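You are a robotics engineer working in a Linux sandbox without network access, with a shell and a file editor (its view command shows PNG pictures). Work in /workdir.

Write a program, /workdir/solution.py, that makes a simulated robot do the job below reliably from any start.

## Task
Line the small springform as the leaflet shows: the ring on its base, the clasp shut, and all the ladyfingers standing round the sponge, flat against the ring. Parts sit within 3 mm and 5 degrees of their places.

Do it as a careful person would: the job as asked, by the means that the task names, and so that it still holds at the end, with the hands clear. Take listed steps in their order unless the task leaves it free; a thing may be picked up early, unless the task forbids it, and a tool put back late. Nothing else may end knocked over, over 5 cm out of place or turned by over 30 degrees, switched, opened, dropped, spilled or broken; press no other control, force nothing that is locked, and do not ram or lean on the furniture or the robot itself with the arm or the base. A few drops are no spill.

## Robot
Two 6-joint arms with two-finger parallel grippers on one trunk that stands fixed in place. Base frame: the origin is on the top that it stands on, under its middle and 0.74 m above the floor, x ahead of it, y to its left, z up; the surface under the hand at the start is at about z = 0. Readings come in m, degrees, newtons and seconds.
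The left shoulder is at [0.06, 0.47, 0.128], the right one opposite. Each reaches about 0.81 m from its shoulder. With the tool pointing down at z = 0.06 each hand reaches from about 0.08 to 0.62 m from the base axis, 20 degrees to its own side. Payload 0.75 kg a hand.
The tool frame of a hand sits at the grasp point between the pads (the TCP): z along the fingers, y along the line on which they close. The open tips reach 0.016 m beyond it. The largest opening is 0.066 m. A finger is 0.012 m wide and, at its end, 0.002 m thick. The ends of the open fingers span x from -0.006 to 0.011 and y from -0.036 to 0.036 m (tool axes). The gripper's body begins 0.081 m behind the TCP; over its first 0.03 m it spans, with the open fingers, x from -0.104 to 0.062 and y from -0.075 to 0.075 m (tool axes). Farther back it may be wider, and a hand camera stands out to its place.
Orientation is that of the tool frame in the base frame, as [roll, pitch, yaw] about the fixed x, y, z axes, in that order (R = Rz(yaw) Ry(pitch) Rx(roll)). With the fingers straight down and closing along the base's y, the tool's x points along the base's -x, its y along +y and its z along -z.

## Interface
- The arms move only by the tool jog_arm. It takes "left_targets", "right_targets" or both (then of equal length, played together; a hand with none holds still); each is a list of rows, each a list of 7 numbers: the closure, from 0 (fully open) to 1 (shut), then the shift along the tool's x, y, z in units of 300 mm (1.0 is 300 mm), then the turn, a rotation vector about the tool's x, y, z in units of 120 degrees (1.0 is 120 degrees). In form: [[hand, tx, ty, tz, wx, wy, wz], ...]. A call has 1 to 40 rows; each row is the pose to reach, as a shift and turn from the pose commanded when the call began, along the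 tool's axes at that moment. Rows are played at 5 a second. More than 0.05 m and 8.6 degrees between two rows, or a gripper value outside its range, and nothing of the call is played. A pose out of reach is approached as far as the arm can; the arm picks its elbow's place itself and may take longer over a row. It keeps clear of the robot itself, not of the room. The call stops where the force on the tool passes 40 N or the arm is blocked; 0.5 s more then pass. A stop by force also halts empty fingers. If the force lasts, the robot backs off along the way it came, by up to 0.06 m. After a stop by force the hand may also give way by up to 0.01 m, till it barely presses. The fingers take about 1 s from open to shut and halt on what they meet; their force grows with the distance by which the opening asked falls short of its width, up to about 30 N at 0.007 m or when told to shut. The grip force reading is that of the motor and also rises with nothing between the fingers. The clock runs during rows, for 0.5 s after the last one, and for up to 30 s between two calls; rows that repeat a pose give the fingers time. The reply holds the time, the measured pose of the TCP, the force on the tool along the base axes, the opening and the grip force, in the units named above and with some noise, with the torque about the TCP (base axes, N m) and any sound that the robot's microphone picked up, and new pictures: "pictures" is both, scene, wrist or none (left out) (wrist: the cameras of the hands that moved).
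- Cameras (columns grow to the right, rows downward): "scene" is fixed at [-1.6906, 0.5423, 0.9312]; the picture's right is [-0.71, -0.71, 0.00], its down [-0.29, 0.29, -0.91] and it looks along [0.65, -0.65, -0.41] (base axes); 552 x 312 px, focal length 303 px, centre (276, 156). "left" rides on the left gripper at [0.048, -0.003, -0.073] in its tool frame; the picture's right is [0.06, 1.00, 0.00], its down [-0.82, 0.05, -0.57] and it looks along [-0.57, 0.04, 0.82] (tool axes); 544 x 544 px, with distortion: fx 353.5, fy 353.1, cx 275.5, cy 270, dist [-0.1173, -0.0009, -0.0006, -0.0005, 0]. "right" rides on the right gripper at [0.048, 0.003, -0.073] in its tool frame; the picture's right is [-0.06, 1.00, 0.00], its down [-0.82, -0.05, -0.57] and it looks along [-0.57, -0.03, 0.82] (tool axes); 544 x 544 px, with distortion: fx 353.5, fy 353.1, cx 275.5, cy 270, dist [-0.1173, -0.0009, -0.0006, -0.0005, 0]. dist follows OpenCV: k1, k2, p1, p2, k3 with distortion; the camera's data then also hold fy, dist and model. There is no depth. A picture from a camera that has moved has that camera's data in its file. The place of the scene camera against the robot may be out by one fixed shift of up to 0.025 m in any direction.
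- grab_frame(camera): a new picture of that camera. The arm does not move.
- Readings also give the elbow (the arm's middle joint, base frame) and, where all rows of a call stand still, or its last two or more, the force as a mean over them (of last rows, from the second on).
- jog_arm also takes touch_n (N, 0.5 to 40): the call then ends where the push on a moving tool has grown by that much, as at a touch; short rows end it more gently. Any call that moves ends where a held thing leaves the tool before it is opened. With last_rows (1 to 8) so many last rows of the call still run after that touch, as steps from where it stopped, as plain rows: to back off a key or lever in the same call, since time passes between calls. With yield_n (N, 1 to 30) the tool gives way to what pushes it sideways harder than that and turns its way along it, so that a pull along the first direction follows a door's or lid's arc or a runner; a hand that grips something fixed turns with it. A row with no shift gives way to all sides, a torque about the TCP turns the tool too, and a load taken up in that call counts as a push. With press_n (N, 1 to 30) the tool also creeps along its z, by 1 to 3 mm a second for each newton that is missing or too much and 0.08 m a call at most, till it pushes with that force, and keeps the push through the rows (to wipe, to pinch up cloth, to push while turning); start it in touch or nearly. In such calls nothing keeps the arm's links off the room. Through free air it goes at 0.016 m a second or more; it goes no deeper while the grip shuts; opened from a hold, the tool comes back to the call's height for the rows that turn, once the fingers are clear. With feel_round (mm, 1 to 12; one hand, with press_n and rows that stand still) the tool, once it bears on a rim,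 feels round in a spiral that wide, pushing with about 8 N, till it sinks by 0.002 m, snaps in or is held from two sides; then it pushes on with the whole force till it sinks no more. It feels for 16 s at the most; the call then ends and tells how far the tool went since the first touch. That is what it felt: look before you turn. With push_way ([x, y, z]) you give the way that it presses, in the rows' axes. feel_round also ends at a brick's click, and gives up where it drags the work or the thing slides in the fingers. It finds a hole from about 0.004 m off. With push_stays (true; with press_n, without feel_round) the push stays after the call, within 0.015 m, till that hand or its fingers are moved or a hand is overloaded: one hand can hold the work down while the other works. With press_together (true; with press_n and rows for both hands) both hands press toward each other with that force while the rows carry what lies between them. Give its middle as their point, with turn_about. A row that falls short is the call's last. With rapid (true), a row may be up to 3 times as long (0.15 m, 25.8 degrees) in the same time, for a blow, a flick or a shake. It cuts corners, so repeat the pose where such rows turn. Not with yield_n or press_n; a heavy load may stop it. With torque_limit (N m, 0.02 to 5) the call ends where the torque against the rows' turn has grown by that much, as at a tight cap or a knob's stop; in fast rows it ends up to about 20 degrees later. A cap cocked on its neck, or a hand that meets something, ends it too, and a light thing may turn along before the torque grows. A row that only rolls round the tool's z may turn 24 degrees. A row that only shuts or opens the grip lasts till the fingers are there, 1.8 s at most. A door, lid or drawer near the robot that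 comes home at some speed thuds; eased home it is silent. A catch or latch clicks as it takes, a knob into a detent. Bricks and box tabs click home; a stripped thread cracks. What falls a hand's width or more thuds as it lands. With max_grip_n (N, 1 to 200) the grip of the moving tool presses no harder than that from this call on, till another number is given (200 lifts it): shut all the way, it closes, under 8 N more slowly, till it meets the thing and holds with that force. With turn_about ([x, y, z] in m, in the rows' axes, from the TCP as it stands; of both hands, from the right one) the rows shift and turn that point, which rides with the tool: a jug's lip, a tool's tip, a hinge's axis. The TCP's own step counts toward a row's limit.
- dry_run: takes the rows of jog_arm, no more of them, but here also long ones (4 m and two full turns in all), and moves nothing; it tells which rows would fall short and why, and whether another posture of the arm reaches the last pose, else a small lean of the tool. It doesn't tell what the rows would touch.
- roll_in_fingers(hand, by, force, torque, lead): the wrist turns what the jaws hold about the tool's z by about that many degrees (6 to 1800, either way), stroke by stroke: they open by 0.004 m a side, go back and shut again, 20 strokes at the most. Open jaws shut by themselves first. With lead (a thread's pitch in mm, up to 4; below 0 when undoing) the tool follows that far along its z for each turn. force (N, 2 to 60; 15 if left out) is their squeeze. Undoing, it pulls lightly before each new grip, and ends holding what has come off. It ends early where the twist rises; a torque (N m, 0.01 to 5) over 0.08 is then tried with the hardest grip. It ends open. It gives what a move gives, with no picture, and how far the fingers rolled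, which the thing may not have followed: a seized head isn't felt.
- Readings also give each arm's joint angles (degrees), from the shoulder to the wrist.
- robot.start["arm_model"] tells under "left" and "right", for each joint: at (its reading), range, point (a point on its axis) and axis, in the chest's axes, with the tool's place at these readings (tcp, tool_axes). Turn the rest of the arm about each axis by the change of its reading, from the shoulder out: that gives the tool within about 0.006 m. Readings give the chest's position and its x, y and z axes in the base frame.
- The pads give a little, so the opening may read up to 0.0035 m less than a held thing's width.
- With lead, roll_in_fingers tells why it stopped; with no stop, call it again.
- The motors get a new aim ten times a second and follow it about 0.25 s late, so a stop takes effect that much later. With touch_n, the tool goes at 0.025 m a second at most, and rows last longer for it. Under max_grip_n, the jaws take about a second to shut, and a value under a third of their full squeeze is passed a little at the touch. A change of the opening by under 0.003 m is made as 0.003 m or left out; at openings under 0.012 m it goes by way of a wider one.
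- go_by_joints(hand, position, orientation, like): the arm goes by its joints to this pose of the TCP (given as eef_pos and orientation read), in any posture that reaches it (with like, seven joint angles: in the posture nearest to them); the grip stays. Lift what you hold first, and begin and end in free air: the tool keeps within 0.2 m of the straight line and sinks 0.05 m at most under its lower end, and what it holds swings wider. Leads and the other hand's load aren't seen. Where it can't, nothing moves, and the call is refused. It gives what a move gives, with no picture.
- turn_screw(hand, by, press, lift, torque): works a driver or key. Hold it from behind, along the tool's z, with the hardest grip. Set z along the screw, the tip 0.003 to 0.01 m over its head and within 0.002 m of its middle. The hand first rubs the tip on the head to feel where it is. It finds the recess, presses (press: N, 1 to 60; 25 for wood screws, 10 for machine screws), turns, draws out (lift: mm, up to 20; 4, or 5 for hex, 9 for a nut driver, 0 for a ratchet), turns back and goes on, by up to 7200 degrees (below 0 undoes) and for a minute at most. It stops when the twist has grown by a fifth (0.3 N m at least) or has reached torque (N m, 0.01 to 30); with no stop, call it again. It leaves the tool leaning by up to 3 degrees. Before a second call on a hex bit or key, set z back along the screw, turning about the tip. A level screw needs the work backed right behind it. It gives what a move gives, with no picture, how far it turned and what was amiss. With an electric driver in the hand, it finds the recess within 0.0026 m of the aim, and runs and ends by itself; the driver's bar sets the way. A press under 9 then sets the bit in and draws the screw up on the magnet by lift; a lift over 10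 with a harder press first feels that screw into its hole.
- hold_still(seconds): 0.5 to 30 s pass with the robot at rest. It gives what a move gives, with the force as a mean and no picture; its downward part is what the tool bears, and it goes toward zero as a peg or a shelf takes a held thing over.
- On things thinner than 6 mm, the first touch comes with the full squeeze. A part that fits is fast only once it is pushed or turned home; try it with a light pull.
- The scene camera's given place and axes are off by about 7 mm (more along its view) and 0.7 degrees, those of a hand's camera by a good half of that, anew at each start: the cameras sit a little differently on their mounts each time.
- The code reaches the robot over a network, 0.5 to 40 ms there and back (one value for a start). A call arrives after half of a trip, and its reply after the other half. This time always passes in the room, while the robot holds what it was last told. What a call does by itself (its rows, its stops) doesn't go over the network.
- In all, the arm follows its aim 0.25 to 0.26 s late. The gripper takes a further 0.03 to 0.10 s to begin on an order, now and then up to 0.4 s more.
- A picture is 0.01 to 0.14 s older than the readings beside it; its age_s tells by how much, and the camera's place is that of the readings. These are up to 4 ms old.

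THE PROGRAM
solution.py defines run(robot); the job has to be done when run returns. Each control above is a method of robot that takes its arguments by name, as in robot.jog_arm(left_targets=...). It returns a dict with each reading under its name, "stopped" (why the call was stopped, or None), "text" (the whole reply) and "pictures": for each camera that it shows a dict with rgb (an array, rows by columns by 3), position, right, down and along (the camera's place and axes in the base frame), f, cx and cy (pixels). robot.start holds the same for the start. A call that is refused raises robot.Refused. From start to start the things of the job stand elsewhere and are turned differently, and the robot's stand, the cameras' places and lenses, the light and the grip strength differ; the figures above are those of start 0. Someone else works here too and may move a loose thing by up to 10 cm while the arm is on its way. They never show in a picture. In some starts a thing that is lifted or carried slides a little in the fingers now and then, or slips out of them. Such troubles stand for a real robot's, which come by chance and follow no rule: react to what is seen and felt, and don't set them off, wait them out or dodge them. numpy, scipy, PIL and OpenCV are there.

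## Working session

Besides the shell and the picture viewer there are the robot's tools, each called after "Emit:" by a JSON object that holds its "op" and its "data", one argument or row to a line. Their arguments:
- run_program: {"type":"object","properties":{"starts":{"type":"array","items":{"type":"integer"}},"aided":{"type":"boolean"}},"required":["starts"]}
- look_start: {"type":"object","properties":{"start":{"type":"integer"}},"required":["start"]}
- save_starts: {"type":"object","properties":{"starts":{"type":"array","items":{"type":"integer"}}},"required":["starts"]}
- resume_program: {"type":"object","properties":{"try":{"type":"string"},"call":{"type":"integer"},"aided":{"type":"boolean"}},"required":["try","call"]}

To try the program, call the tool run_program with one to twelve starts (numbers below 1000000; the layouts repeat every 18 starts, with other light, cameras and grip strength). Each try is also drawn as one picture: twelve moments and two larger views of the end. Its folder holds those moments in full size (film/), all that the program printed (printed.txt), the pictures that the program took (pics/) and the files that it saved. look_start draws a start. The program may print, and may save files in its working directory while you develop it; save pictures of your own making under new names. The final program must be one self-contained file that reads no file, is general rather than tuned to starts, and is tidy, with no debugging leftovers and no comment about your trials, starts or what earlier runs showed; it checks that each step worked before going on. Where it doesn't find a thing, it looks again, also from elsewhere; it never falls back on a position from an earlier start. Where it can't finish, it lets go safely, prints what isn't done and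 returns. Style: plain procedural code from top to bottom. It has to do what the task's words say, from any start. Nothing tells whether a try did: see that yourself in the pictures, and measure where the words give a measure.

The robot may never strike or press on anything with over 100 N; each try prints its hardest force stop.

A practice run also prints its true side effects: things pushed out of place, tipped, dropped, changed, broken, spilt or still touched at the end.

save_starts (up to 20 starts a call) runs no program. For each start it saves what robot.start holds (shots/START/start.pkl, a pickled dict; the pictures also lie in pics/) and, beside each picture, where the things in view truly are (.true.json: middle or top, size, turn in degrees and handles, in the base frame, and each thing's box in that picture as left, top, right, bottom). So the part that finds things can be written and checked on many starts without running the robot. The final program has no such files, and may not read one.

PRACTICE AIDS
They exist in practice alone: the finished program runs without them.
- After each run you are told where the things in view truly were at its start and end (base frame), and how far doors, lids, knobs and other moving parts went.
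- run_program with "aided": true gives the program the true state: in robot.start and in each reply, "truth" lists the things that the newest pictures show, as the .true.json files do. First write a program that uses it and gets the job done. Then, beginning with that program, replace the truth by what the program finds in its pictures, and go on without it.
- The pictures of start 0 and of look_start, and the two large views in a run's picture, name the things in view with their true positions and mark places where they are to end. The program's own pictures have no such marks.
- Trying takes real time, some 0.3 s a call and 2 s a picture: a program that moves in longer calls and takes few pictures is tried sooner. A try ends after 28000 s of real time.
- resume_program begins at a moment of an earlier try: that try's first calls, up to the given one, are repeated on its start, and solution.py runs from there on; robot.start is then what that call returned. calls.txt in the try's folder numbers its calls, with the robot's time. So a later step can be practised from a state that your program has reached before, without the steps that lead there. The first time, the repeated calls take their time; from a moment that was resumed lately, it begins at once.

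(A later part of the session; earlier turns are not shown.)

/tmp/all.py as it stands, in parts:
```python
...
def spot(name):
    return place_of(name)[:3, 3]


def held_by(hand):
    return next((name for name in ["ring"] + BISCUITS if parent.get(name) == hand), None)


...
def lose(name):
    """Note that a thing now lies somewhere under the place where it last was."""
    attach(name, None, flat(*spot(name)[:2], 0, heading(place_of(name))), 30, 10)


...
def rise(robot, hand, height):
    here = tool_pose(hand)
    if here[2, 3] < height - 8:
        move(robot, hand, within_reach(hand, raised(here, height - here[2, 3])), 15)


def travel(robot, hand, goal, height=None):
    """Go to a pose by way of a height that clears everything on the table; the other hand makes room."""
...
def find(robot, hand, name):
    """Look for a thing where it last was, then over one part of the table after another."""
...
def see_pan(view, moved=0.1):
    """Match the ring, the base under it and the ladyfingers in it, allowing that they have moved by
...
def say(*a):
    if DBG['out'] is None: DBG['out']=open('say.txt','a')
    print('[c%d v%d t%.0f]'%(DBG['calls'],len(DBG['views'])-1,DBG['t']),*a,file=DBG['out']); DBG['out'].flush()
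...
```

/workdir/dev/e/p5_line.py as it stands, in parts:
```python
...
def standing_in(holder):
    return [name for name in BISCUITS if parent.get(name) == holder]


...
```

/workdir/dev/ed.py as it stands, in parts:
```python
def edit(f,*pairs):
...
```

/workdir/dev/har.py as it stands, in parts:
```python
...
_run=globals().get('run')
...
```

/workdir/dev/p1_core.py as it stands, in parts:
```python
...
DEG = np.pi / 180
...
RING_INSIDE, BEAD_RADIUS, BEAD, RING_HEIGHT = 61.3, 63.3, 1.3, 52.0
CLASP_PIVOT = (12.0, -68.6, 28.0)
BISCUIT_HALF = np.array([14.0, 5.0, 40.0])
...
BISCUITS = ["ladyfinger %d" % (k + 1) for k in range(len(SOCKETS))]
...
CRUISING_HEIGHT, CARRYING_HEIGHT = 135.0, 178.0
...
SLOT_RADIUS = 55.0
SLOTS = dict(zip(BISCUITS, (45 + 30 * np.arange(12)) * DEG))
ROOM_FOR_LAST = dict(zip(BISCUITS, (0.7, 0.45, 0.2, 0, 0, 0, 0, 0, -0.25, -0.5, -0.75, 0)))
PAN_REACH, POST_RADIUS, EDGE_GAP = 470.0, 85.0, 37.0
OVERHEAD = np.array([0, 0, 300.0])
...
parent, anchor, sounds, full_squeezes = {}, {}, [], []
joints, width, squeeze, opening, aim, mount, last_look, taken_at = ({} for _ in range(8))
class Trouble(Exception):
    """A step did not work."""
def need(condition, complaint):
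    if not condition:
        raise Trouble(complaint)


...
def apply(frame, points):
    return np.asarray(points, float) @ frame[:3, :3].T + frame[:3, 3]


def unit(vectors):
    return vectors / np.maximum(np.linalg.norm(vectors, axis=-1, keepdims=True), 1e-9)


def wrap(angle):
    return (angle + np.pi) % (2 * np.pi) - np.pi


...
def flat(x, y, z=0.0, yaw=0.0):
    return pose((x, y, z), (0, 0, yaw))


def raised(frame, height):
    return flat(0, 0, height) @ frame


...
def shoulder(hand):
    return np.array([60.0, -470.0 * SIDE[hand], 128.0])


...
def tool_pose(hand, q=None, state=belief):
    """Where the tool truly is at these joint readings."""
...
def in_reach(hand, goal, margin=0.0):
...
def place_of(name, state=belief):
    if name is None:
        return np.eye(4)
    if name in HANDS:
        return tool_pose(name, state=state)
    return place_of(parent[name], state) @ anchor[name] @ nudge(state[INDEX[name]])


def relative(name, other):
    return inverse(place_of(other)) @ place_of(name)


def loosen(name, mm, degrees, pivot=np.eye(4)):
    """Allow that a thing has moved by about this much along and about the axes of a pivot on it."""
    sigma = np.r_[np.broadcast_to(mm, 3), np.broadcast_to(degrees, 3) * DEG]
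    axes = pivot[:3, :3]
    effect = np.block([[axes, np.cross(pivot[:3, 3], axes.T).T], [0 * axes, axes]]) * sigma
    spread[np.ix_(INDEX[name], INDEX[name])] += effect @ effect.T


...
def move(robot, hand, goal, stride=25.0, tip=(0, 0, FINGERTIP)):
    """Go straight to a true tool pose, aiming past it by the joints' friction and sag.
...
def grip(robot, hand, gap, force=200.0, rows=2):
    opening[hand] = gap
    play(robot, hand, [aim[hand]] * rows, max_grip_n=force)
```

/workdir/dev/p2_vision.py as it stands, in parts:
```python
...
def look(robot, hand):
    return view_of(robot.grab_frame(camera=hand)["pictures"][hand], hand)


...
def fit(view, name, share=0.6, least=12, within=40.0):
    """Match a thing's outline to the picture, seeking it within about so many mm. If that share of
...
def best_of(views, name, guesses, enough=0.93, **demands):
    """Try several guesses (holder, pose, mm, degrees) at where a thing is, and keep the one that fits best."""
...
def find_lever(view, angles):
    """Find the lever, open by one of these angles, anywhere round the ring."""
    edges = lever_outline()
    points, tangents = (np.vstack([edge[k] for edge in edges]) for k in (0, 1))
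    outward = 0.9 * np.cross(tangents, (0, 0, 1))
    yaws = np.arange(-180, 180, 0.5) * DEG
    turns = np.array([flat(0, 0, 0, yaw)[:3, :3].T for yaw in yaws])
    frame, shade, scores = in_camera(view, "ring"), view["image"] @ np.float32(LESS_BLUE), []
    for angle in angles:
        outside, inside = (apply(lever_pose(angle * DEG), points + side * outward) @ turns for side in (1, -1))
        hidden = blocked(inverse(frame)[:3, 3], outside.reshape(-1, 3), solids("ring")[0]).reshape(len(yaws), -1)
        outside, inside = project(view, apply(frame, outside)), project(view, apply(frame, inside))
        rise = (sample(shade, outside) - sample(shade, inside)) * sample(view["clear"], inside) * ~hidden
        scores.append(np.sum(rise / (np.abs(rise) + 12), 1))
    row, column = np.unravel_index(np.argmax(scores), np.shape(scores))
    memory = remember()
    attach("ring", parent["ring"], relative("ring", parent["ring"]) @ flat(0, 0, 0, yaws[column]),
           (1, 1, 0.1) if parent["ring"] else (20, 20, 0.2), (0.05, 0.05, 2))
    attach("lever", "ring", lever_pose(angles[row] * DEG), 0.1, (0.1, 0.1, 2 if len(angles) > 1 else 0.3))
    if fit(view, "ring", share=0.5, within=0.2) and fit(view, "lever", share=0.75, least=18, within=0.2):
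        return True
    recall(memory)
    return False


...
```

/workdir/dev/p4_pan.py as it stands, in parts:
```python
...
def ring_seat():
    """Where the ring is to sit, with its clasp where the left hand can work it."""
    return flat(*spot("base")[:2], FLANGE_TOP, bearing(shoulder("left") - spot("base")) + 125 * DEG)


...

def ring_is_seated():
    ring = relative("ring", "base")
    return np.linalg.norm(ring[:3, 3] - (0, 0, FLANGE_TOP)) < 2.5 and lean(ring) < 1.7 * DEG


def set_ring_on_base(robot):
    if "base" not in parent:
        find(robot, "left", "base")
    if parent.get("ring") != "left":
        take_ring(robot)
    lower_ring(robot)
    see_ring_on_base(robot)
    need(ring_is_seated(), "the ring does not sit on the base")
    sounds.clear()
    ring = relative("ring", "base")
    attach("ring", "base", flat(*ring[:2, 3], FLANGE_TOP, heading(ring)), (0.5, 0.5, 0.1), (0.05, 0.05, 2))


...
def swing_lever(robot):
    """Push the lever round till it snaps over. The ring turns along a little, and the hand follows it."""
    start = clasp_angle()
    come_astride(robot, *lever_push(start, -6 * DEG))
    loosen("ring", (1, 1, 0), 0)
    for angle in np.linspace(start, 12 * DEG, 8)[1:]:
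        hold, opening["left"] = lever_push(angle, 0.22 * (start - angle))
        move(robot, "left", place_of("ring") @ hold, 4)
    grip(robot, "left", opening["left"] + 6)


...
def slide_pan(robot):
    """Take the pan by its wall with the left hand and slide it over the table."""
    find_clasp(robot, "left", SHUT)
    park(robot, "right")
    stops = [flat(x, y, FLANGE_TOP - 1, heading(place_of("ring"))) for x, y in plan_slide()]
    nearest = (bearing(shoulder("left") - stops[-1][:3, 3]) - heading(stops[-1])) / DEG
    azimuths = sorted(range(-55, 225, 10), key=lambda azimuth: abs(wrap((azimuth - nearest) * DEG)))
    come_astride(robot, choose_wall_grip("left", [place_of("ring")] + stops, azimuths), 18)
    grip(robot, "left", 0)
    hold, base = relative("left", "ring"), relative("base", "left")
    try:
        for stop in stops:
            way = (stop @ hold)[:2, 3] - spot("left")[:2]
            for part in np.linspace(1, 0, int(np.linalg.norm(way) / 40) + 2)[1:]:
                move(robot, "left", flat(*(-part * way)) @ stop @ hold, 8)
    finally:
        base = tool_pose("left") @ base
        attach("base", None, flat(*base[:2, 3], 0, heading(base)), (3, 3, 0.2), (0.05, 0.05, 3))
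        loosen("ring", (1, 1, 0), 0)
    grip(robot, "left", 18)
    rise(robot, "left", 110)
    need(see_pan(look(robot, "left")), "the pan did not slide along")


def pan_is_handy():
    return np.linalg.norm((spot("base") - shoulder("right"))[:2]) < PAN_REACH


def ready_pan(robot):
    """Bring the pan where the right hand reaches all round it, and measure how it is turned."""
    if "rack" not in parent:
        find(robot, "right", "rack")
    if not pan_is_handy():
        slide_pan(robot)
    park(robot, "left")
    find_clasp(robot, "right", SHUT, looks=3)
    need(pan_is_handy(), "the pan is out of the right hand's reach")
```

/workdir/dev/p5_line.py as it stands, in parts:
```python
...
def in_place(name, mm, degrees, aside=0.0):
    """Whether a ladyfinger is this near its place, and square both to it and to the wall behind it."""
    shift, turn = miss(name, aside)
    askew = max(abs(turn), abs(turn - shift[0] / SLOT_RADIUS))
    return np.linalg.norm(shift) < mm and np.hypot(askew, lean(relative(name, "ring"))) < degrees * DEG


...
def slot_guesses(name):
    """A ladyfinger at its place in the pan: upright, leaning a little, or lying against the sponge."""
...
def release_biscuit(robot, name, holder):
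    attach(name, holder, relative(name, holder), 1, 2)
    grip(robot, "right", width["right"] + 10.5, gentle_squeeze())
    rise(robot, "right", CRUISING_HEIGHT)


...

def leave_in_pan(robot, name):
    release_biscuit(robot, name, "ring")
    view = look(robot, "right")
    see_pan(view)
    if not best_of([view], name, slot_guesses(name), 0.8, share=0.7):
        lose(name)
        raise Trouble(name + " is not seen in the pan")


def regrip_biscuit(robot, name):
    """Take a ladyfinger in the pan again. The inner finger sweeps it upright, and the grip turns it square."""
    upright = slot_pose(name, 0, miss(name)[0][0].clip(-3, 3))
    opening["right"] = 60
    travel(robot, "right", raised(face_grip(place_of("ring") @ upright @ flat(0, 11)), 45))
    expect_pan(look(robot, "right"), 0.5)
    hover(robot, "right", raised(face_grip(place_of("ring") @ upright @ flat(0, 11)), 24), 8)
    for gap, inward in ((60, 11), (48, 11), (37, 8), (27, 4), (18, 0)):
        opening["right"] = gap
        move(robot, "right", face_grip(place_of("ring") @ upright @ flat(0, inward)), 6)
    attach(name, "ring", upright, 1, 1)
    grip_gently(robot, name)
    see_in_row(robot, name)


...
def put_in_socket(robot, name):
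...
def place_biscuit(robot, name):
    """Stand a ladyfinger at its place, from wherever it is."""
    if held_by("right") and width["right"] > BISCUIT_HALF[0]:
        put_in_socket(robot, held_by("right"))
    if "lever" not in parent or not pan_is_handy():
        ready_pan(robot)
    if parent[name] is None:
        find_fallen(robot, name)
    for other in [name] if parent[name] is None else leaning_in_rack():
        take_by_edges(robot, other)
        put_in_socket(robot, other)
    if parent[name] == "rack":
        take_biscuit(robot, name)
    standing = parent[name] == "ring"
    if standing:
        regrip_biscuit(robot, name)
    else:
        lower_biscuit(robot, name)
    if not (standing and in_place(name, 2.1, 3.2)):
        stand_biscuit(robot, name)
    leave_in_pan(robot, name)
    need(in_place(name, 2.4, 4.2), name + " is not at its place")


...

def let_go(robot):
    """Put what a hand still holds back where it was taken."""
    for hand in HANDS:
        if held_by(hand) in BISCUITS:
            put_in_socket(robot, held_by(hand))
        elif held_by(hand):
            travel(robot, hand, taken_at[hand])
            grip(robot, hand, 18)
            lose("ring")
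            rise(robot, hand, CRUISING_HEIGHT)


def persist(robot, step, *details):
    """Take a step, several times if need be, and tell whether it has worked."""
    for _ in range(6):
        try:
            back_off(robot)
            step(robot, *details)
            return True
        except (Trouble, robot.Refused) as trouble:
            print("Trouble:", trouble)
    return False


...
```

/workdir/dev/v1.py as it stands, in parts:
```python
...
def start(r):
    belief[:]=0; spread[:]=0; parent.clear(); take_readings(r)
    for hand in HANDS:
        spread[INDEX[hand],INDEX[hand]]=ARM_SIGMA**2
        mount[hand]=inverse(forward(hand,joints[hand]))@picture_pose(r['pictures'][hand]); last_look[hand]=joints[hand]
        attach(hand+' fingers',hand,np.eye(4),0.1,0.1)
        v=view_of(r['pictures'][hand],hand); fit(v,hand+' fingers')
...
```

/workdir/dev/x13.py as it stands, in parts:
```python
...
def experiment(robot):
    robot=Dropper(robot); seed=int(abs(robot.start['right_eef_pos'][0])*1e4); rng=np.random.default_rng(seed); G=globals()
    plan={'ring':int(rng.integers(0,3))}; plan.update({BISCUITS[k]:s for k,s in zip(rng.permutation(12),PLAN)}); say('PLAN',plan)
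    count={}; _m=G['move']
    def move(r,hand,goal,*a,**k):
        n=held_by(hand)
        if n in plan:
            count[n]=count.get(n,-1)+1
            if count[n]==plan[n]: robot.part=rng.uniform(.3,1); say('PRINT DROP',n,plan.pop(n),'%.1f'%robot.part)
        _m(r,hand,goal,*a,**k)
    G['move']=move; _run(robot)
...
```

```bash
cd /workdir/dev && cat > /tmp/e.py <<'E'
exec(open('/workdir/dev/ed.py').read())
edit('p1_core.py','(12.0, -68.6, 28.0)','(12.5, -68.6, 28.0)')
edit('p2_vision.py','(1, 1, 0.1) if parent["ring"]','(2, 2, 0.1) if parent["ring"]','fit(view, "ring", share=0.5, within=0.2)','fit(view, "ring", share=0.5, within=3)')
s=open('p4_pan.py').read().replace('loosen("ring", (1, 1, 0), 0)','loosen("ring", (2, 2, 0), 0)'); open('p4_pan.py','w').write(s)
edit('p5_line.py','width["right"] + 10.5','width["right"] + 14',
('def leave_in_pan','def regrip_biscuit'),'''def leave_in_pan(robot, name):
    """Let go and see that the ladyfinger stays at its place. In doubt, look from over the sponge as well."""
    release_biscuit(robot, name, "ring")
    views = []
    for inward in (0, 30):
        if inward:
            move(robot, "right", flat(*(inward * unit((spot("base") - spot("right"))[:2]))) @ tool_pose("right"))
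        views.append(look(robot, "right"))
        see_pan(views[-1])
        seen = best_of(views, name, slot_guesses(name), 0.8, share=0.7)
        if seen and in_place(name, 2.4, 4.2):
            return
    if not seen:
        lose(name)
    raise Trouble(name + " is not at its place")


''','''    need(in_place(name, 2.4, 4.2), name + " is not at its place")
''','')
E
python3 /tmp/e.py; cat > x14.py <<'E'

def experiment(robot):
    """dev only: makes the program believe that things stand elsewhere, as if they had been moved"""
    seed=int(abs(robot.start['right_eef_pos'][0])*1e4); rng=np.random.default_rng(seed); G=globals()
    def shove(name,toward=None):
        a=rng.uniform(0,6.28) if toward is None else toward+rng.uniform(-1,1); d=rng.uniform(50,100); c=spot(name)
        anchor[name]=flat(c[0]+d*np.cos(a),c[1]+d*np.sin(a),0,rng.uniform(-15,15)*DEG)@flat(-c[0],-c[1])@anchor[name]; say('PRINT SHOVE',name,'%.0f %.0f'%(d,a/DEG))
    def hook(fn,n,name,toward=None):
        f=G[fn]; k=[0]
        def g(*a,**kw):
            k[0]+=1
            if k[0]==n: shove(name,toward)
            return f(*a,**kw)
        G[fn]=g
    hook('lower_ring',1,'base'); hook('come_astride',int(rng.integers(2,5)),'base'); hook('take_biscuit',int(rng.integers(1,8)),'rack',-1.0); hook('lower_biscuit',int(rng.integers(1,4)),'base',-0.6); hook('lower_biscuit',int(rng.integers(8,13)),'base',-0.6)
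    _run(robot)
E
python3 mk.py x14.py
```

```text
(no output)
```

Emit:
{"op": "run_program", "data": {
  "starts": [55,56,57,58],
  "aided": true
}}

```text
start 55: the program ran to its end; ended at 33 s after 32 calls; force stops 0; side effects: none; picture: runs/036_start55/film.png
truly, at the start (base frame, m): small pan base middle [0.268, -0.04, 0.015], turned -171.0 degrees; small pan ring middle [0.251, 0.347, 0.026], turned -60.0 degrees; ladyfinger middle [0.324, -0.356, 0.052], turned 169.0 degrees; ladyfinger middle [0.331, -0.321, 0.052], turned 169.0 degrees; ladyfinger middle [0.338, -0.285, 0.052], turned 169.0 degrees; ladyfinger middle [0.344, -0.25, 0.052], turned 169.0 degrees; ladyfinger middle [0.351, -0.215, 0.052], turned 169.0 degrees; ladyfinger middle [0.358, -0.179, 0.052], turned 169.0 degrees; ladyfinger middle [0.269, -0.346, 0.052], turned 169.0 degrees; ladyfinger middle [0.276, -0.31, 0.052], turned 169.0 degrees; ladyfinger middle [0.283, -0.275, 0.052], turned 169.0 degrees; ladyfinger middle [0.289, -0.24, 0.052], turned 169.0 degrees; ladyfinger middle [0.296, -0.204, 0.052], turned 169.0 degrees; ladyfinger middle [0.303, -0.169, 0.052], turned 169.0 degrees; striped tea towel middle [0.37, -0.48, 0.023], its own corners [[0.37, -0.512, 0.001], [0.48, -0.42, 0.009], [0.367, -0.425, 0.039], [0.214, -0.569, 0.001]], 21% lying open; biscuit rack middle [0.313, -0.263, 0.015], turned -101.0 degrees
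truly, at the end (base frame, m): small pan base middle [0.268, -0.04, 0.015], turned -171.0 degrees; small pan ring middle [0.254, 0.347, 0.026], turned -61.0 degrees; ladyfinger middle [0.324, -0.356, 0.052], turned 169.0 degrees; ladyfinger middle [0.331, -0.321, 0.052], turned 169.0 degrees; ladyfinger middle [0.338, -0.285, 0.052], turned 169.0 degrees; ladyfinger middle [0.344, -0.25, 0.052], turned 169.0 degrees; ladyfinger middle [0.351, -0.215, 0.052], turned 169.0 degrees; ladyfinger middle [0.358, -0.179, 0.052], turned 169.0 degrees; ladyfinger middle [0.269, -0.346, 0.052], turned 169.0 degrees; ladyfinger middle [0.276, -0.31, 0.052], turned 169.0 degrees; ladyfinger middle [0.283, -0.275, 0.052], turned 169.0 degrees; ladyfinger middle [0.289, -0.24, 0.052], turned 169.0 degrees; ladyfinger middle [0.296, -0.204, 0.052], turned 169.0 degrees; ladyfinger middle [0.303, -0.169, 0.052], turned 169.0 degrees; small pan clasp middle [0.179, 0.29, 0.028], turned to 90.0 degrees (shut 0.0, open 90.0); striped tea towel middle [0.37, -0.48, 0.023], its own corners [[0.37, -0.512, 0.001], [0.48, -0.42, 0.009], [0.367, -0.425, 0.039], [0.214, -0.569, 0.001]], 21% lying open
truly, parts that move: small pan clasp turns from 0 (shut) to 90 (open) degrees: 90 at the start, 90 to 90 on the way, 90 at the end
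Trouble: the left hand cannot reach [ 249. -108.   89.]
Trouble: the left hand cannot reach [ 249. -108.   88.]
Trouble: the left hand cannot reach [ 249. -108.   88.]
Trouble: the left hand cannot reach [ 249. -108.   87.]
Trouble: the left hand cannot reach [ 249. -108.   87.]
Trouble: the left hand cannot reach [ 249. -109.   87.]
Not done: the ring is not on the base, its clasp is open and the pan is not lined.

start 56: the program ran to its end; ended at 588 s after 470 calls; force stops 0; side effects: none; picture: runs/036_start56/film.png
truly, at the start (base frame, m): small pan base middle [0.329, 0.025, 0.015], turned 135.0 degrees; small pan ring middle [0.371, 0.248, 0.026], turned -91.0 degrees; ladyfinger middle [0.407, -0.296, 0.052], turned -167.0 degrees; ladyfinger middle [0.399, -0.261, 0.052], turned -167.0 degrees; ladyfinger middle [0.391, -0.226, 0.052], turned -167.0 degrees; ladyfinger middle [0.383, -0.191, 0.052], turned -167.0 degrees; ladyfinger middle [0.375, -0.156, 0.052], turned -167.0 degrees; ladyfinger middle [0.368, -0.121, 0.052], turned -167.0 degrees; ladyfinger middle [0.352, -0.309, 0.052], turned -167.0 degrees; ladyfinger middle [0.344, -0.273, 0.052], turned -167.0 degrees; ladyfinger middle [0.336, -0.238, 0.052], turned -167.0 degrees; ladyfinger middle [0.329, -0.203, 0.052], turned -167.0 degrees; ladyfinger middle [0.321, -0.168, 0.052], turned -167.0 degrees; ladyfinger middle [0.313, -0.133, 0.052], turned -167.0 degrees; biscuit rack middle [0.36, -0.215, 0.015], turned -77.0 degrees; small pan clasp middle [0.278, 0.236, 0.028], turned to 90.0 degrees (shut 0.0, open 90.0)
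truly, at the end (base frame, m): small pan base middle [0.183, -0.069, 0.015], turned 136.0 degrees; small pan ring middle [0.183, -0.068, 0.029], turned -130.0 degrees; ladyfinger middle [0.16, -0.118, 0.049], turned 154.0 degrees; ladyfinger middle [0.138, -0.1, 0.049], turned 125.0 degrees; ladyfinger middle [0.128, -0.074, 0.049], turned -87.0 degrees; ladyfinger middle [0.133, -0.046, 0.049], turned -115.0 degrees; ladyfinger middle [0.151, -0.024, 0.049], turned -146.0 degrees; ladyfinger middle [0.178, -0.014, 0.049], turned -176.0 degrees; ladyfinger middle [0.207, -0.018, 0.049], turned 154.0 degrees; ladyfinger middle [0.23, -0.037, 0.049], turned 124.0 degrees; ladyfinger middle [0.239, -0.064, 0.049], turned -86.0 degrees; ladyfinger middle [0.234, -0.091, 0.049], turned -116.0 degrees; ladyfinger middle [0.215, -0.113, 0.049], turned -145.0 degrees; ladyfinger middle [0.188, -0.123, 0.049], turned -175.0 degrees; small pan clasp middle [0.138, -0.013, 0.031], turned to 0.0 degrees (shut 0.0, open 90.0); biscuit rack middle [0.357, -0.217, 0.015], turned -78.0 degrees
truly, parts that move: small pan clasp turns from 0 (shut) to 90 (open) degrees: 90 at the start, -0 to 90 on the way, 0 at the end
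Trouble: the ring has been moved
Trouble: the base has been moved
Trouble: the ring has been moved
Trouble: the pan has been moved
Trouble: the rack has been moved
Trouble: the pan has been moved
The springform is lined.

start 57: the program ran to its end; ended at 536 s after 418 calls; force stops 0; side effects: none; picture: runs/036_start57/film.png
truly, at the start (base frame, m): small pan base middle [0.336, 0.051, 0.015], turned 41.0 degrees; small pan ring middle [0.41, 0.354, 0.026], turned -72.0 degrees; ladyfinger middle [0.355, -0.304, 0.052], turned -178.0 degrees; ladyfinger middle [0.353, -0.268, 0.052], turned -178.0 degrees; ladyfinger middle [0.352, -0.232, 0.052], turned -178.0 degrees; ladyfinger middle [0.35, -0.196, 0.052], turned -178.0 degrees; ladyfinger middle [0.349, -0.16, 0.052], turned -178.0 degrees; ladyfinger middle [0.347, -0.124, 0.052], turned -178.0 degrees; ladyfinger middle [0.299, -0.306, 0.052], turned -178.0 degrees; ladyfinger middle [0.297, -0.27, 0.052], turned -178.0 degrees; ladyfinger middle [0.296, -0.234, 0.052], turned -178.0 degrees; ladyfinger middle [0.294, -0.198, 0.052], turned -178.0 degrees; ladyfinger middle [0.293, -0.162, 0.052], turned -178.0 degrees; ladyfinger middle [0.291, -0.126, 0.052], turned -178.0 degrees; springform leaflet middle [0.574, -0.019, 0.133], turned -94.0 degrees; biscuit rack middle [0.323, -0.215, 0.015], turned -88.0 degrees
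truly, at the end (base frame, m): small pan base middle [0.171, -0.083, 0.015], turned 36.0 degrees; small pan ring middle [0.171, -0.082, 0.029], turned -125.0 degrees; ladyfinger middle [0.153, -0.133, 0.049], turned 160.0 degrees; ladyfinger middle [0.128, -0.116, 0.049], turned 129.0 degrees; ladyfinger middle [0.116, -0.09, 0.049], turned 100.0 degrees; ladyfinger middle [0.12, -0.064, 0.049], turned -110.0 degrees; ladyfinger middle [0.136, -0.041, 0.049], turned -141.0 degrees; ladyfinger middle [0.161, -0.029, 0.049], turned -171.0 degrees; ladyfinger middle [0.19, -0.031, 0.049], turned 159.0 degrees; ladyfinger middle [0.214, -0.046, 0.049], turned 129.0 degrees; ladyfinger middle [0.225, -0.072, 0.049], turned 99.0 degrees; ladyfinger middle [0.224, -0.1, 0.049], turned -109.0 degrees; ladyfinger middle [0.207, -0.125, 0.049], turned -139.0 degrees; ladyfinger middle [0.182, -0.136, 0.049], turned -170.0 degrees; small pan clasp middle [0.121, -0.032, 0.031], turned to 0.0 degrees (shut 0.0, open 90.0); biscuit rack middle [0.32, -0.219, 0.015], turned -87.0 degrees
truly, parts that move: small pan clasp turns from 0 (shut) to 90 (open) degrees: 90 at the start, -0 to 90 on the way, 0 at the end
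Trouble: the base has been moved
Trouble: the ring has been moved
Trouble: the rack has been moved
Trouble: the pan has been moved
Trouble: the pan has been moved
The springform is lined.

start 58: the program ran to its end; ended at 532 s after 424 calls; force stops 0; side effects: none; picture: runs/036_start58/film.png
truly, at the start (base frame, m): small pan base middle [0.341, 0.056, 0.015], turned -155.0 degrees; small pan ring middle [0.353, 0.253, 0.026], turned -116.0 degrees; ladyfinger middle [0.327, -0.301, 0.052], turned 166.0 degrees; ladyfinger middle [0.335, -0.266, 0.052], turned 166.0 degrees; ladyfinger middle [0.344, -0.231, 0.052], turned 166.0 degrees; ladyfinger middle [0.352, -0.196, 0.052], turned 166.0 degrees; ladyfinger middle [0.361, -0.161, 0.052], turned 166.0 degrees; ladyfinger middle [0.37, -0.126, 0.052], turned 166.0 degrees; ladyfinger middle [0.272, -0.288, 0.052], turned 166.0 degrees; ladyfinger middle [0.281, -0.253, 0.052], turned 166.0 degrees; ladyfinger middle [0.289, -0.218, 0.052], turned 166.0 degrees; ladyfinger middle [0.298, -0.183, 0.052], turned 166.0 degrees; ladyfinger middle [0.307, -0.148, 0.052], turned 166.0 degrees; ladyfinger middle [0.315, -0.113, 0.052], turned 166.0 degrees; striped tea towel middle [0.37, -0.43, 0.023], its own corners [[0.37, -0.462, 0.001], [0.48, -0.37, 0.009], [0.367, -0.375, 0.039], [0.214, -0.519, 0.001]], 21% lying open; biscuit rack middle [0.321, -0.207, 0.015], turned -104.0 degrees
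truly, at the end (base frame, m): small pan base middle [0.19, -0.082, 0.015], turned -149.0 degrees; small pan ring middle [0.19, -0.082, 0.029], turned -115.0 degrees; ladyfinger middle [0.178, -0.136, 0.049], turned 168.0 degrees; ladyfinger middle [0.153, -0.123, 0.049], turned 138.0 degrees; ladyfinger middle [0.138, -0.1, 0.049], turned 109.0 degrees; ladyfinger middle [0.135, -0.071, 0.049], turned -103.0 degrees; ladyfinger middle [0.149, -0.046, 0.049], turned -131.0 degrees; ladyfinger middle [0.171, -0.03, 0.049], turned -160.0 degrees; ladyfinger middle [0.2, -0.028, 0.049], turned 168.0 degrees; ladyfinger middle [0.227, -0.04, 0.049], turned 138.0 degrees; ladyfinger middle [0.241, -0.064, 0.049], turned 108.0 degrees; ladyfinger middle [0.243, -0.093, 0.049], turned -102.0 degrees; ladyfinger middle [0.231, -0.117, 0.049], turned -131.0 degrees; ladyfinger middle [0.208, -0.134, 0.049], turned -160.0 degrees; small pan clasp middle [0.132, -0.04, 0.031], turned to 0.0 degrees (shut 0.0, open 90.0); biscuit rack middle [0.315, -0.217, 0.015], turned -103.0 degrees
truly, parts that move: small pan clasp turns from 0 (shut) to 90 (open) degrees: 90 at the start, -0 to 90 on the way, 0 at the end; cream bakery box right side turns from 90 (shut) to 0 (open) degrees: 0 at the start, 0 to 0 on the way, 0 at the end
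Trouble: the base has been moved
Trouble: the ring has been moved
Trouble: the pan has been moved
Trouble: the rack has been moved
Trouble: the pan has been moved
The springform is lined.
```

```bash
cd /workdir/dev && python3 ev.py 036 | cut -c1-100; cat > /tmp/e.py <<'E'
exec(open('/workdir/dev/ed.py').read())
edit('p1_core.py','PAN_REACH, POST_RADIUS, EDGE_GAP = 470.0,','SLOT_REACH, POST_RADIUS, EDGE_GAP = 525.0,')
edit('p4_pan.py','''def ring_is_seated():''','''def put_ring_back(robot):
    travel(robot, "left", raised(taken_at["left"], 20))
    move(robot, "left", taken_at["left"], 5)
    grip(robot, "left", 18)
    lose("ring")
    rise(robot, "left", CRUISING_HEIGHT)


def ring_is_seated():''',
'''    if "base" not in parent:
        find(robot, "left", "base")
''','''    if held_by("left") and not in_reach("left", raised(ring_seat(), 45) @ relative("left", "ring"), 2):
        put_ring_back(robot)
        del parent["base"]
    if "base" not in parent:
        find(robot, "left", "base")
''',
'''    azimuths = sorted(range(-55, 225, 10), key=lambda azimuth: abs(wrap((azimuth - nearest) * DEG)))
''','''    azimuths = [azimuth for azimuth in range(-55, 225, 10)
                if all(abs(wrap(azimuth * DEG - SLOTS[name])) > 45 * DEG for name in standing_in("ring"))]
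    azimuths.sort(key=lambda azimuth: abs(wrap((azimuth - nearest) * DEG)))
''',
('def pan_is_handy','def ready_pan'),'''def pan_is_handy():
    """Whether the right hand reaches all the places in the pan that are still empty."""
    places = [apply(place_of("ring") @ flat(0, 0, 0, SLOTS[name]), (SLOT_RADIUS, 0, 0))
              for name in BISCUITS if parent[name] != "ring"]
    return all(np.linalg.norm((place - shoulder("right"))[:2]) < SLOT_REACH for place in places)


''')
edit('p5_line.py',('def let_go','def persist'),'''def let_go(robot):
    """Put what a hand still holds back where it came from."""
    if held_by("left"):
        put_ring_back(robot)
    if held_by("right"):
        put_in_socket(robot, held_by("right"))


''')
E
python3 /tmp/e.py; sed "s/^PLAN=.*/PLAN=(1,)/; s/plan={'ring':int(rng.integers(0,3))}/plan={}/; s/rng.uniform(.3,1)/rng.uniform(.1,.9)/" x13.py > x15.py; python3 mk.py x15.py
```

```text
036_start55 |  | [c14 v7] SHOVE base 52 306 | [c16 v8] the left hand cannot reach [ 249. -108.   89.
036_start56 | n12 r 54.1..56.9 daz -0.8..1.7 (est bias -0.3) maxerr 1.9 tilt 0 yaw 2.0 | [c9 v5] the
036_start57 | n12 r 53.1..56.7 daz -2.7..2.2 (est bias 0.3) maxerr 2.6 tilt 0 yaw 1.0 | [c14 v7] SHO
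036_start58 | n12 r 53.9..56.1 daz -2.5..0.1 (est bias -0.8) maxerr 2.4 tilt 0 yaw 3.0 | [c14 v7] SH
```

Emit:
{"op": "run_program", "data": {
  "starts": [55,59,60,61,62,63],
  "aided": true
}}

```text
start 55: the program ran to its end; ended at 590 s after 414 calls; force stops 0; side effects: none; picture: runs/037_start55/film.png
truly, at the start (base frame, m): small pan base middle [0.268, -0.04, 0.015], turned -171.0 degrees; small pan ring middle [0.251, 0.347, 0.026], turned -60.0 degrees; ladyfinger middle [0.324, -0.356, 0.052], turned 169.0 degrees; ladyfinger middle [0.331, -0.321, 0.052], turned 169.0 degrees; ladyfinger middle [0.338, -0.285, 0.052], turned 169.0 degrees; ladyfinger middle [0.344, -0.25, 0.052], turned 169.0 degrees; ladyfinger middle [0.351, -0.215, 0.052], turned 169.0 degrees; ladyfinger middle [0.358, -0.179, 0.052], turned 169.0 degrees; ladyfinger middle [0.269, -0.346, 0.052], turned 169.0 degrees; ladyfinger middle [0.276, -0.31, 0.052], turned 169.0 degrees; ladyfinger middle [0.283, -0.275, 0.052], turned 169.0 degrees; ladyfinger middle [0.289, -0.24, 0.052], turned 169.0 degrees; ladyfinger middle [0.296, -0.204, 0.052], turned 169.0 degrees; ladyfinger middle [0.303, -0.169, 0.052], turned 169.0 degrees; striped tea towel middle [0.37, -0.48, 0.023], its own corners [[0.37, -0.512, 0.001], [0.48, -0.42, 0.009], [0.367, -0.425, 0.039], [0.214, -0.569, 0.001]], 21% lying open; biscuit rack middle [0.313, -0.263, 0.015], turned -101.0 degrees
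truly, at the end (base frame, m): small pan base middle [0.206, -0.083, 0.015], turned -167.0 degrees; small pan ring middle [0.206, -0.082, 0.029], turned -132.0 degrees; ladyfinger middle [0.181, -0.131, 0.049], turned 153.0 degrees; ladyfinger middle [0.159, -0.112, 0.049], turned 123.0 degrees; ladyfinger middle [0.151, -0.086, 0.049], turned -88.0 degrees; ladyfinger middle [0.157, -0.058, 0.049], turned -117.0 degrees; ladyfinger middle [0.176, -0.037, 0.049], turned -147.0 degrees; ladyfinger middle [0.203, -0.028, 0.049], turned -178.0 degrees; ladyfinger middle [0.231, -0.033, 0.049], turned 152.0 degrees; ladyfinger middle [0.252, -0.055, 0.049], turned 122.0 degrees; ladyfinger middle [0.261, -0.081, 0.049], turned -88.0 degrees; ladyfinger middle [0.255, -0.109, 0.049], turned -117.0 degrees; ladyfinger middle [0.234, -0.19, 0.005], turned -153.0 degrees; ladyfinger middle [0.209, -0.138, 0.049], turned -177.0 degrees; small pan clasp middle [0.163, -0.025, 0.031], turned to 0.0 degrees (shut 0.0, open 90.0); biscuit rack middle [0.307, -0.271, 0.015], turned -100.0 degrees
truly, parts that move: small pan clasp turns from 0 (shut) to 90 (open) degrees: 90 at the start, -0 to 90 on the way, 0 at the end
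Trouble: the right arm was stopped: the held thing left the tool
Trouble: ladyfinger 2 lies where the fingers cannot get at it
Trouble: ladyfinger 2 lies where the fingers cannot get at it
Trouble: ladyfinger 2 lies where the fingers cannot get at it
Trouble: ladyfinger 2 lies where the fingers cannot get at it
Trouble: ladyfinger 2 lies where the fingers cannot get at it
Trouble: ladyfinger 2 lies where the fingers cannot get at it
Trouble: ladyfinger 2 lies where the fingers cannot get at it
Trouble: ladyfinger 2 lies where the fingers cannot get at it
Trouble: ladyfinger 2 lies where the fingers cannot get at it
Trouble: ladyfinger 2 lies where the fingers cannot get at it
Trouble: ladyfinger 2 lies where the fingers cannot get at it
Not done: 1 of the ladyfingers are not in the pan.

start 59: the program ran to its end; ended at 665 s after 498 calls; force stops 0; side effects: none; picture: runs/037_start59/film.png
truly, at the start (base frame, m): small pan base middle [0.262, -0.031, 0.015], turned 37.0 degrees; small pan ring middle [0.25, 0.295, 0.026], turned -135.0 degrees; ladyfinger middle [0.337, -0.394, 0.052], turned 171.0 degrees; ladyfinger middle [0.342, -0.358, 0.052], turned 171.0 degrees; ladyfinger middle [0.348, -0.322, 0.052], turned 171.0 degrees; ladyfinger middle [0.353, -0.287, 0.052], turned 171.0 degrees; ladyfinger middle [0.359, -0.251, 0.052], turned 171.0 degrees; ladyfinger middle [0.364, -0.216, 0.052], turned 171.0 degrees; ladyfinger middle [0.281, -0.385, 0.052], turned 171.0 degrees; ladyfinger middle [0.287, -0.349, 0.052], turned 171.0 degrees; ladyfinger middle [0.292, -0.314, 0.052], turned 171.0 degrees; ladyfinger middle [0.298, -0.278, 0.052], turned 171.0 degrees; ladyfinger middle [0.303, -0.243, 0.052], turned 171.0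 degrees; ladyfinger middle [0.309, -0.207, 0.052], turned 171.0 degrees; striped tea towel middle [0.37, -0.53, 0.023], its own corners [[0.37, -0.562, 0.001], [0.48, -0.47, 0.009], [0.367, -0.475, 0.039], [0.214, -0.619, 0.001]], 21% lying open; biscuit rack middle [0.323, -0.3, 0.015], turned -99.0 degrees
truly, at the end (base frame, m): small pan base middle [0.207, -0.087, 0.015], turned 34.0 degrees; small pan ring middle [0.207, -0.086, 0.029], turned -164.0 degrees; ladyfinger middle [0.159, -0.115, 0.049], turned 120.0 degrees; ladyfinger middle [0.151, -0.086, 0.049], turned -91.0 degrees; ladyfinger middle [0.158, -0.06, 0.049], turned -120.0 degrees; ladyfinger middle [0.179, -0.04, 0.049], turned -150.0 degrees; ladyfinger middle [0.206, -0.032, 0.049], turned -179.0 degrees; ladyfinger middle [0.233, -0.039, 0.049], turned 150.0 degrees; ladyfinger middle [0.254, -0.058, 0.049], turned 120.0 degrees; ladyfinger middle [0.263, -0.085, 0.049], turned -89.0 degrees; ladyfinger middle [0.255, -0.114, 0.049], turned -120.0 degrees; ladyfinger middle [0.235, -0.134, 0.049], turned -149.0 degrees; ladyfinger middle [0.208, -0.142, 0.049], turned -179.0 degrees; ladyfinger middle [0.181, -0.135, 0.049], turned 151.0 degrees; small pan clasp middle [0.2, -0.016, 0.031], turned to 0.0 degrees (shut 0.0, open 90.0); biscuit rack middle [0.319, -0.305, 0.015], turned -97.0 degrees
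truly, parts that move: small pan clasp turns from 0 (shut) to 90 (open) degrees: 90 at the start, -0 to 90 on the way, 0 at the end
Trouble: the right arm was stopped: the held thing left the tool
Trouble: ladyfinger 5 lies where the fingers cannot get at it
Trouble: ladyfinger 5 lies where the fingers cannot get at it
Trouble: ladyfinger 5 lies where the fingers cannot get at it
Trouble: ladyfinger 5 lies where the fingers cannot get at it
Trouble: ladyfinger 5 lies where the fingers cannot get at it
Trouble: ladyfinger 5 or its neighbour does not stand upright in the rack
The springform is lined.

start 60: the program ran to its end; ended at 542 s after 437 calls; force stops 0; side effects: none; picture: runs/037_start60/film.png
truly, at the start (base frame, m): small pan base middle [0.326, 0.104, 0.015], turned -21.0 degrees; small pan ring middle [0.351, 0.382, 0.026], turned -109.0 degrees; ladyfinger middle [0.321, -0.296, 0.052], turned 177.0 degrees; ladyfinger middle [0.323, -0.26, 0.052], turned 177.0 degrees; ladyfinger middle [0.325, -0.224, 0.052], turned 177.0 degrees; ladyfinger middle [0.327, -0.188, 0.052], turned 177.0 degrees; ladyfinger middle [0.329, -0.152, 0.052], turned 177.0 degrees; ladyfinger middle [0.331, -0.116, 0.052], turned 177.0 degrees; ladyfinger middle [0.265, -0.292, 0.052], turned 177.0 degrees; ladyfinger middle [0.267, -0.256, 0.052], turned 177.0 degrees; ladyfinger middle [0.269, -0.221, 0.052], turned 177.0 degrees; ladyfinger middle [0.271, -0.185, 0.052], turned 177.0 degrees; ladyfinger middle [0.273, -0.149, 0.052], turned 177.0 degrees; ladyfinger middle [0.275, -0.113, 0.052], turned 177.0 degrees; striped tea towel middle [0.37, -0.43, 0.023], its own corners [[0.37, -0.462, 0.001], [0.48, -0.37, 0.009], [0.367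, -0.375, 0.039], [0.214, -0.519, 0.001]], 21% lying open; biscuit rack middle [0.298, -0.204, 0.015], turned -93.0 degrees
truly, at the end (base frame, m): small pan base middle [0.158, -0.089, 0.015], turned -16.0 degrees; small pan ring middle [0.157, -0.089, 0.029], turned -115.0 degrees; ladyfinger middle [0.148, -0.143, 0.049], turned 169.0 degrees; ladyfinger middle [0.121, -0.129, 0.049], turned 138.0 degrees; ladyfinger middle [0.105, -0.107, 0.049], turned 108.0 degrees; ladyfinger middle [0.103, -0.079, 0.049], turned 80.0 degrees; ladyfinger middle [0.116, -0.053, 0.049], turned -130.0 degrees; ladyfinger middle [0.139, -0.037, 0.049], turned -160.0 degrees; ladyfinger middle [0.168, -0.034, 0.049], turned 170.0 degrees; ladyfinger middle [0.193, -0.046, 0.049], turned 141.0 degrees; ladyfinger middle [0.21, -0.071, 0.049], turned 113.0 degrees; ladyfinger middle [0.212, -0.097, 0.049], turned -100.0 degrees; ladyfinger middle [0.201, -0.124, 0.049], turned -131.0 degrees; ladyfinger middle [0.177, -0.14, 0.049], turned -160.0 degrees; small pan clasp middle [0.1, -0.048, 0.031], turned to 0.0 degrees (shut 0.0, open 90.0); biscuit rack middle [0.293, -0.214, 0.015], turned -93.0 degrees
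truly, parts that move: small pan clasp turns from 0 (shut) to 90 (open) degrees: 90 at the start, -0 to 90 on the way, 0 at the end
Trouble: ladyfinger 2 is not at its place
Trouble: the right arm was stopped: the held thing left the tool
The springform is lined.

start 61: the program ran to its end; ended at 572 s after 423 calls; force stops 0; side effects: none; picture: runs/037_start61/film.png
truly, at the start (base frame, m): small pan base middle [0.342, 0.083, 0.015], turned 179.0 degrees; small pan ring middle [0.221, 0.352, 0.026], turned -40.0 degrees; ladyfinger middle [0.291, -0.291, 0.052], turned 159.0 degrees; ladyfinger middle [0.304, -0.258, 0.052], turned 159.0 degrees; ladyfinger middle [0.317, -0.224, 0.052], turned 159.0 degrees; ladyfinger middle [0.33, -0.191, 0.052], turned 159.0 degrees; ladyfinger middle [0.343, -0.157, 0.052], turned 159.0 degrees; ladyfinger middle [0.356, -0.124, 0.052], turned 159.0 degrees; ladyfinger middle [0.239, -0.271, 0.052], turned 159.0 degrees; ladyfinger middle [0.252, -0.238, 0.052], turned 159.0 degrees; ladyfinger middle [0.264, -0.204, 0.052], turned 159.0 degrees; ladyfinger middle [0.277, -0.171, 0.052], turned 159.0 degrees; ladyfinger middle [0.29, -0.137, 0.052], turned 159.0 degrees; ladyfinger middle [0.303, -0.103, 0.052], turned 159.0 degrees; springform leaflet middle [0.559, 0.014, 0.133], turned -84.0 degrees; biscuit rack middle [0.297, -0.197, 0.015], turned -111.0 degrees
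truly, at the end (base frame, m): small pan base middle [0.173, -0.071, 0.015], turned -176.0 degrees; small pan ring middle [0.173, -0.071, 0.029], turned -122.0 degrees; ladyfinger middle [0.157, -0.124, 0.049], turned 163.0 degrees; ladyfinger middle [0.133, -0.109, 0.049], turned 134.0 degrees; ladyfinger middle [0.12, -0.084, 0.049], turned 102.0 degrees; ladyfinger middle [0.12, -0.055, 0.049], turned -108.0 degrees; ladyfinger middle [0.135, -0.031, 0.049], turned -138.0 degrees; ladyfinger middle [0.323, -0.05, 0.005], turned 160.0 degrees; ladyfinger middle [0.189, -0.019, 0.049], turned 162.0 degrees; ladyfinger middle [0.212, -0.034, 0.049], turned 132.0 degrees; ladyfinger middle [0.226, -0.061, 0.049], turned 104.0 degrees; ladyfinger middle [0.225, -0.088, 0.049], turned -107.0 degrees; ladyfinger middle [0.211, -0.112, 0.049], turned -136.0 degrees; ladyfinger middle [0.186, -0.124, 0.049], turned -167.0 degrees; small pan clasp middle [0.12, -0.023, 0.031], turned to 0.0 degrees (shut 0.0, open 90.0); biscuit rack middle [0.293, -0.204, 0.015], turned -112.0 degrees
truly, parts that move: small pan clasp turns from 0 (shut) to 90 (open) degrees: 90 at the start, -0 to 90 on the way, 0 at the end; cream bakery box right side turns from 90 (shut) to 0 (open) degrees: 0 at the start, 0 to 0 on the way, 0 at the end
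Trouble: the right arm was stopped: the held thing left the tool
Trouble: ladyfinger 7 lies where the fingers cannot get at it
Trouble: ladyfinger 7 lies where the fingers cannot get at it
Trouble: ladyfinger 7 lies where the fingers cannot get at it
Trouble: ladyfinger 7 lies where the fingers cannot get at it
Trouble: ladyfinger 7 lies where the fingers cannot get at it
Trouble: ladyfinger 7 lies where the fingers cannot get at it
Trouble: ladyfinger 7 lies where the fingers cannot get at it
Trouble: ladyfinger 7 lies where the fingers cannot get at it
Trouble: ladyfinger 7 lies where the fingers cannot get at it
Trouble: ladyfinger 7 lies where the fingers cannot get at it
Trouble: ladyfinger 7 lies where the fingers cannot get at it
Not done: 1 of the ladyfingers are not in the pan.

start 62: the program ran to its end; ended at 622 s after 444 calls; force stops 0; side effects: none; picture: runs/037_start62/film.png
truly, at the start (base frame, m): small pan base middle [0.317, 0.089, 0.015], turned -138.0 degrees; small pan ring middle [0.27, 0.395, 0.026], turned -74.0 degrees; ladyfinger middle [0.362, -0.295, 0.052], turned -172.0 degrees; ladyfinger middle [0.357, -0.259, 0.052], turned -172.0 degrees; ladyfinger middle [0.352, -0.224, 0.052], turned -172.0 degrees; ladyfinger middle [0.346, -0.188, 0.052], turned -172.0 degrees; ladyfinger middle [0.341, -0.152, 0.052], turned -172.0 degrees; ladyfinger middle [0.336, -0.117, 0.052], turned -172.0 degrees; ladyfinger middle [0.307, -0.303, 0.052], turned -172.0 degrees; ladyfinger middle [0.302, -0.267, 0.052], turned -172.0 degrees; ladyfinger middle [0.296, -0.232, 0.052], turned -172.0 degrees; ladyfinger middle [0.291, -0.196, 0.052], turned -172.0 degrees; ladyfinger middle [0.286, -0.161, 0.052],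 turned -172.0 degrees; ladyfinger middle [0.28, -0.125, 0.052], turned -172.0 degrees; striped tea towel middle [0.37, -0.43, 0.023], its own corners [[0.37, -0.462, 0.001], [0.48, -0.37, 0.009], [0.367, -0.375, 0.039], [0.214, -0.519, 0.001]], 21% lying open; biscuit rack middle [0.321, -0.21, 0.015], turned -82.0 degrees
truly, at the end (base frame, m): small pan base middle [0.175, -0.085, 0.015], turned -131.0 degrees; small pan ring middle [0.175, -0.085, 0.029], turned -130.0 degrees; ladyfinger middle [0.153, -0.135, 0.049], turned 156.0 degrees; ladyfinger middle [0.129, -0.117, 0.049], turned 126.0 degrees; ladyfinger middle [0.121, -0.091, 0.049], turned -86.0 degrees; ladyfinger middle [0.125, -0.063, 0.049], turned -114.0 degrees; ladyfinger middle [0.143, -0.042, 0.049], turned -145.0 degrees; ladyfinger middle [0.169, -0.03, 0.049], turned -175.0 degrees; ladyfinger middle [0.233, -0.134, 0.039], turned -160.0 degrees; ladyfinger middle [0.221, -0.053, 0.049], turned 125.0 degrees; ladyfinger middle [0.23, -0.08, 0.049], turned -85.0 degrees; ladyfinger middle [0.226, -0.109, 0.049], turned -115.0 degrees; ladyfinger middle [0.207, -0.13, 0.049], turned -145.0 degrees; ladyfinger middle [0.181, -0.14, 0.049], turned -174.0 degrees; small pan clasp middle [0.13, -0.03, 0.031], turned to 0.0 degrees (shut 0.0, open 90.0); biscuit rack middle [0.315, -0.217, 0.015], turned -81.0 degrees
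truly, parts that move: small pan clasp turns from 0 (shut) to 90 (open) degrees: 90 at the start, -0 to 90 on the way, 0 at the end; cream bakery box lid flap turns from 90 (shut) to 0 (open) degrees: 0 at the start, 0 to 0 on the way, 0 at the end; cream bakery box right lid wing turns from 90 (shut) to 0 (open) degrees: 0 at the start, 0 to 0 on the way, 0 at the end; cream bakery box lid turns from 90 (shut) to 0 (open) degrees: 0 at the start, 0 to 0 on the way, 0 at the end; cream bakery box back wall turns from 90 (shut) to 0 (open) degrees: -0 at the start, -0 to -0 on the way, -0 at the end; cream bakery box left lid wing turns from 90 (shut) to 0 (open) degrees: 0 at the start, 0 to 0 on the way, 0 at the end; cream bakery box right side turns from 90 (shut) to 0 (open) degrees: 0 at the start, 0 to 0 on the way, 0 at the end
Trouble: the right arm was stopped: the held thing left the tool
Trouble: ladyfinger 6 lies where the fingers cannot get at it
Trouble: ladyfinger 6 lies where the fingers cannot get at it
Trouble: ladyfinger 6 lies where the fingers cannot get at it
Trouble: ladyfinger 6 was not found
Trouble: ladyfinger 6 was not found
Trouble: ladyfinger 6 or its neighbour does not stand upright in the rack
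Trouble: the ladyfinger 6 is not between the fingers
Trouble: ladyfinger 6 was not found
Trouble: ladyfinger 6 or its neighbour does not stand upright in the rack
Trouble: ladyfinger 6 was not found
Trouble: ladyfinger 6 or its neighbour does not stand upright in the rack
Not done: 1 of the ladyfingers are not in the pan.

start 63: the program ran to its end; ended at 612 s after 475 calls; force stops 0; side effects: none; picture: runs/037_start63/film.png
truly, at the start (base frame, m): small pan base middle [0.328, 0.117, 0.015], turned -159.0 degrees; small pan ring middle [0.269, 0.321, 0.026], turned -42.0 degrees; ladyfinger middle [0.364, -0.302, 0.052], turned -168.0 degrees; ladyfinger middle [0.356, -0.267, 0.052], turned -168.0 degrees; ladyfinger middle [0.349, -0.232, 0.052], turned -168.0 degrees; ladyfinger middle [0.341, -0.197, 0.052], turned -168.0 degrees; ladyfinger middle [0.334, -0.162, 0.052], turned -168.0 degrees; ladyfinger middle [0.326, -0.126, 0.052], turned -168.0 degrees; ladyfinger middle [0.309, -0.314, 0.052], turned -168.0 degrees; ladyfinger middle [0.301, -0.279, 0.052], turned -168.0 degrees; ladyfinger middle [0.294, -0.244, 0.052], turned -168.0 degrees; ladyfinger middle [0.286, -0.208, 0.052], turned -168.0 degrees; ladyfinger middle [0.279, -0.173, 0.052], turned -168.0 degrees; ladyfinger middle [0.271, -0.138, 0.052], turned -168.0 degrees; springform leaflet middle [0.568, 0.085, 0.133], turned -88.0 degrees; biscuit rack middle [0.318, -0.22, 0.015], turned -78.0 degrees
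truly, at the end (base frame, m): small pan base middle [0.181, -0.026, 0.015], turned -163.0 degrees; small pan ring middle [0.181, -0.026, 0.029], turned -123.0 degrees; ladyfinger middle [0.165, -0.078, 0.049], turned 162.0 degrees; ladyfinger middle [0.138, -0.063, 0.049], turned 131.0 degrees; ladyfinger middle [0.127, -0.037, 0.049], turned 101.0 degrees; ladyfinger middle [0.129, -0.009, 0.049], turned -109.0 degrees; ladyfinger middle [0.145, 0.016, 0.049], turned -138.0 degrees; ladyfinger middle [0.169, 0.028, 0.049], turned -168.0 degrees; ladyfinger middle [0.198, 0.027, 0.049], turned 161.0 degrees; ladyfinger middle [0.222, 0.012, 0.049], turned 132.0 degrees; ladyfinger middle [0.235, -0.015, 0.049], turned 102.0 degrees; ladyfinger middle [0.233, -0.042, 0.049], turned -108.0 degrees; ladyfinger middle [0.218, -0.066, 0.049], turned -139.0 degrees; ladyfinger middle [0.194, -0.08, 0.049], turned -166.0 degrees; small pan clasp middle [0.129, 0.023, 0.031], turned to 0.0 degrees (shut 0.0, open 90.0); biscuit rack middle [0.307, -0.231, 0.015], turned -78.0 degrees
truly, parts that move: small pan clasp turns from 0 (shut) to 90 (open) degrees: 90 at the start, -0 to 90 on the way, 0 at the end; cream bakery box right side turns from 90 (shut) to 0 (open) degrees: 0 at the start, 0 to 0 on the way, 0 at the end
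Trouble: the right arm was stopped: the held thing left the tool
Trouble: ladyfinger 7 lies where the fingers cannot get at it
Trouble: ladyfinger 7 or its neighbour does not stand upright in the rack
Trouble: ladyfinger 8 is not at its place
The springform is lined.
```

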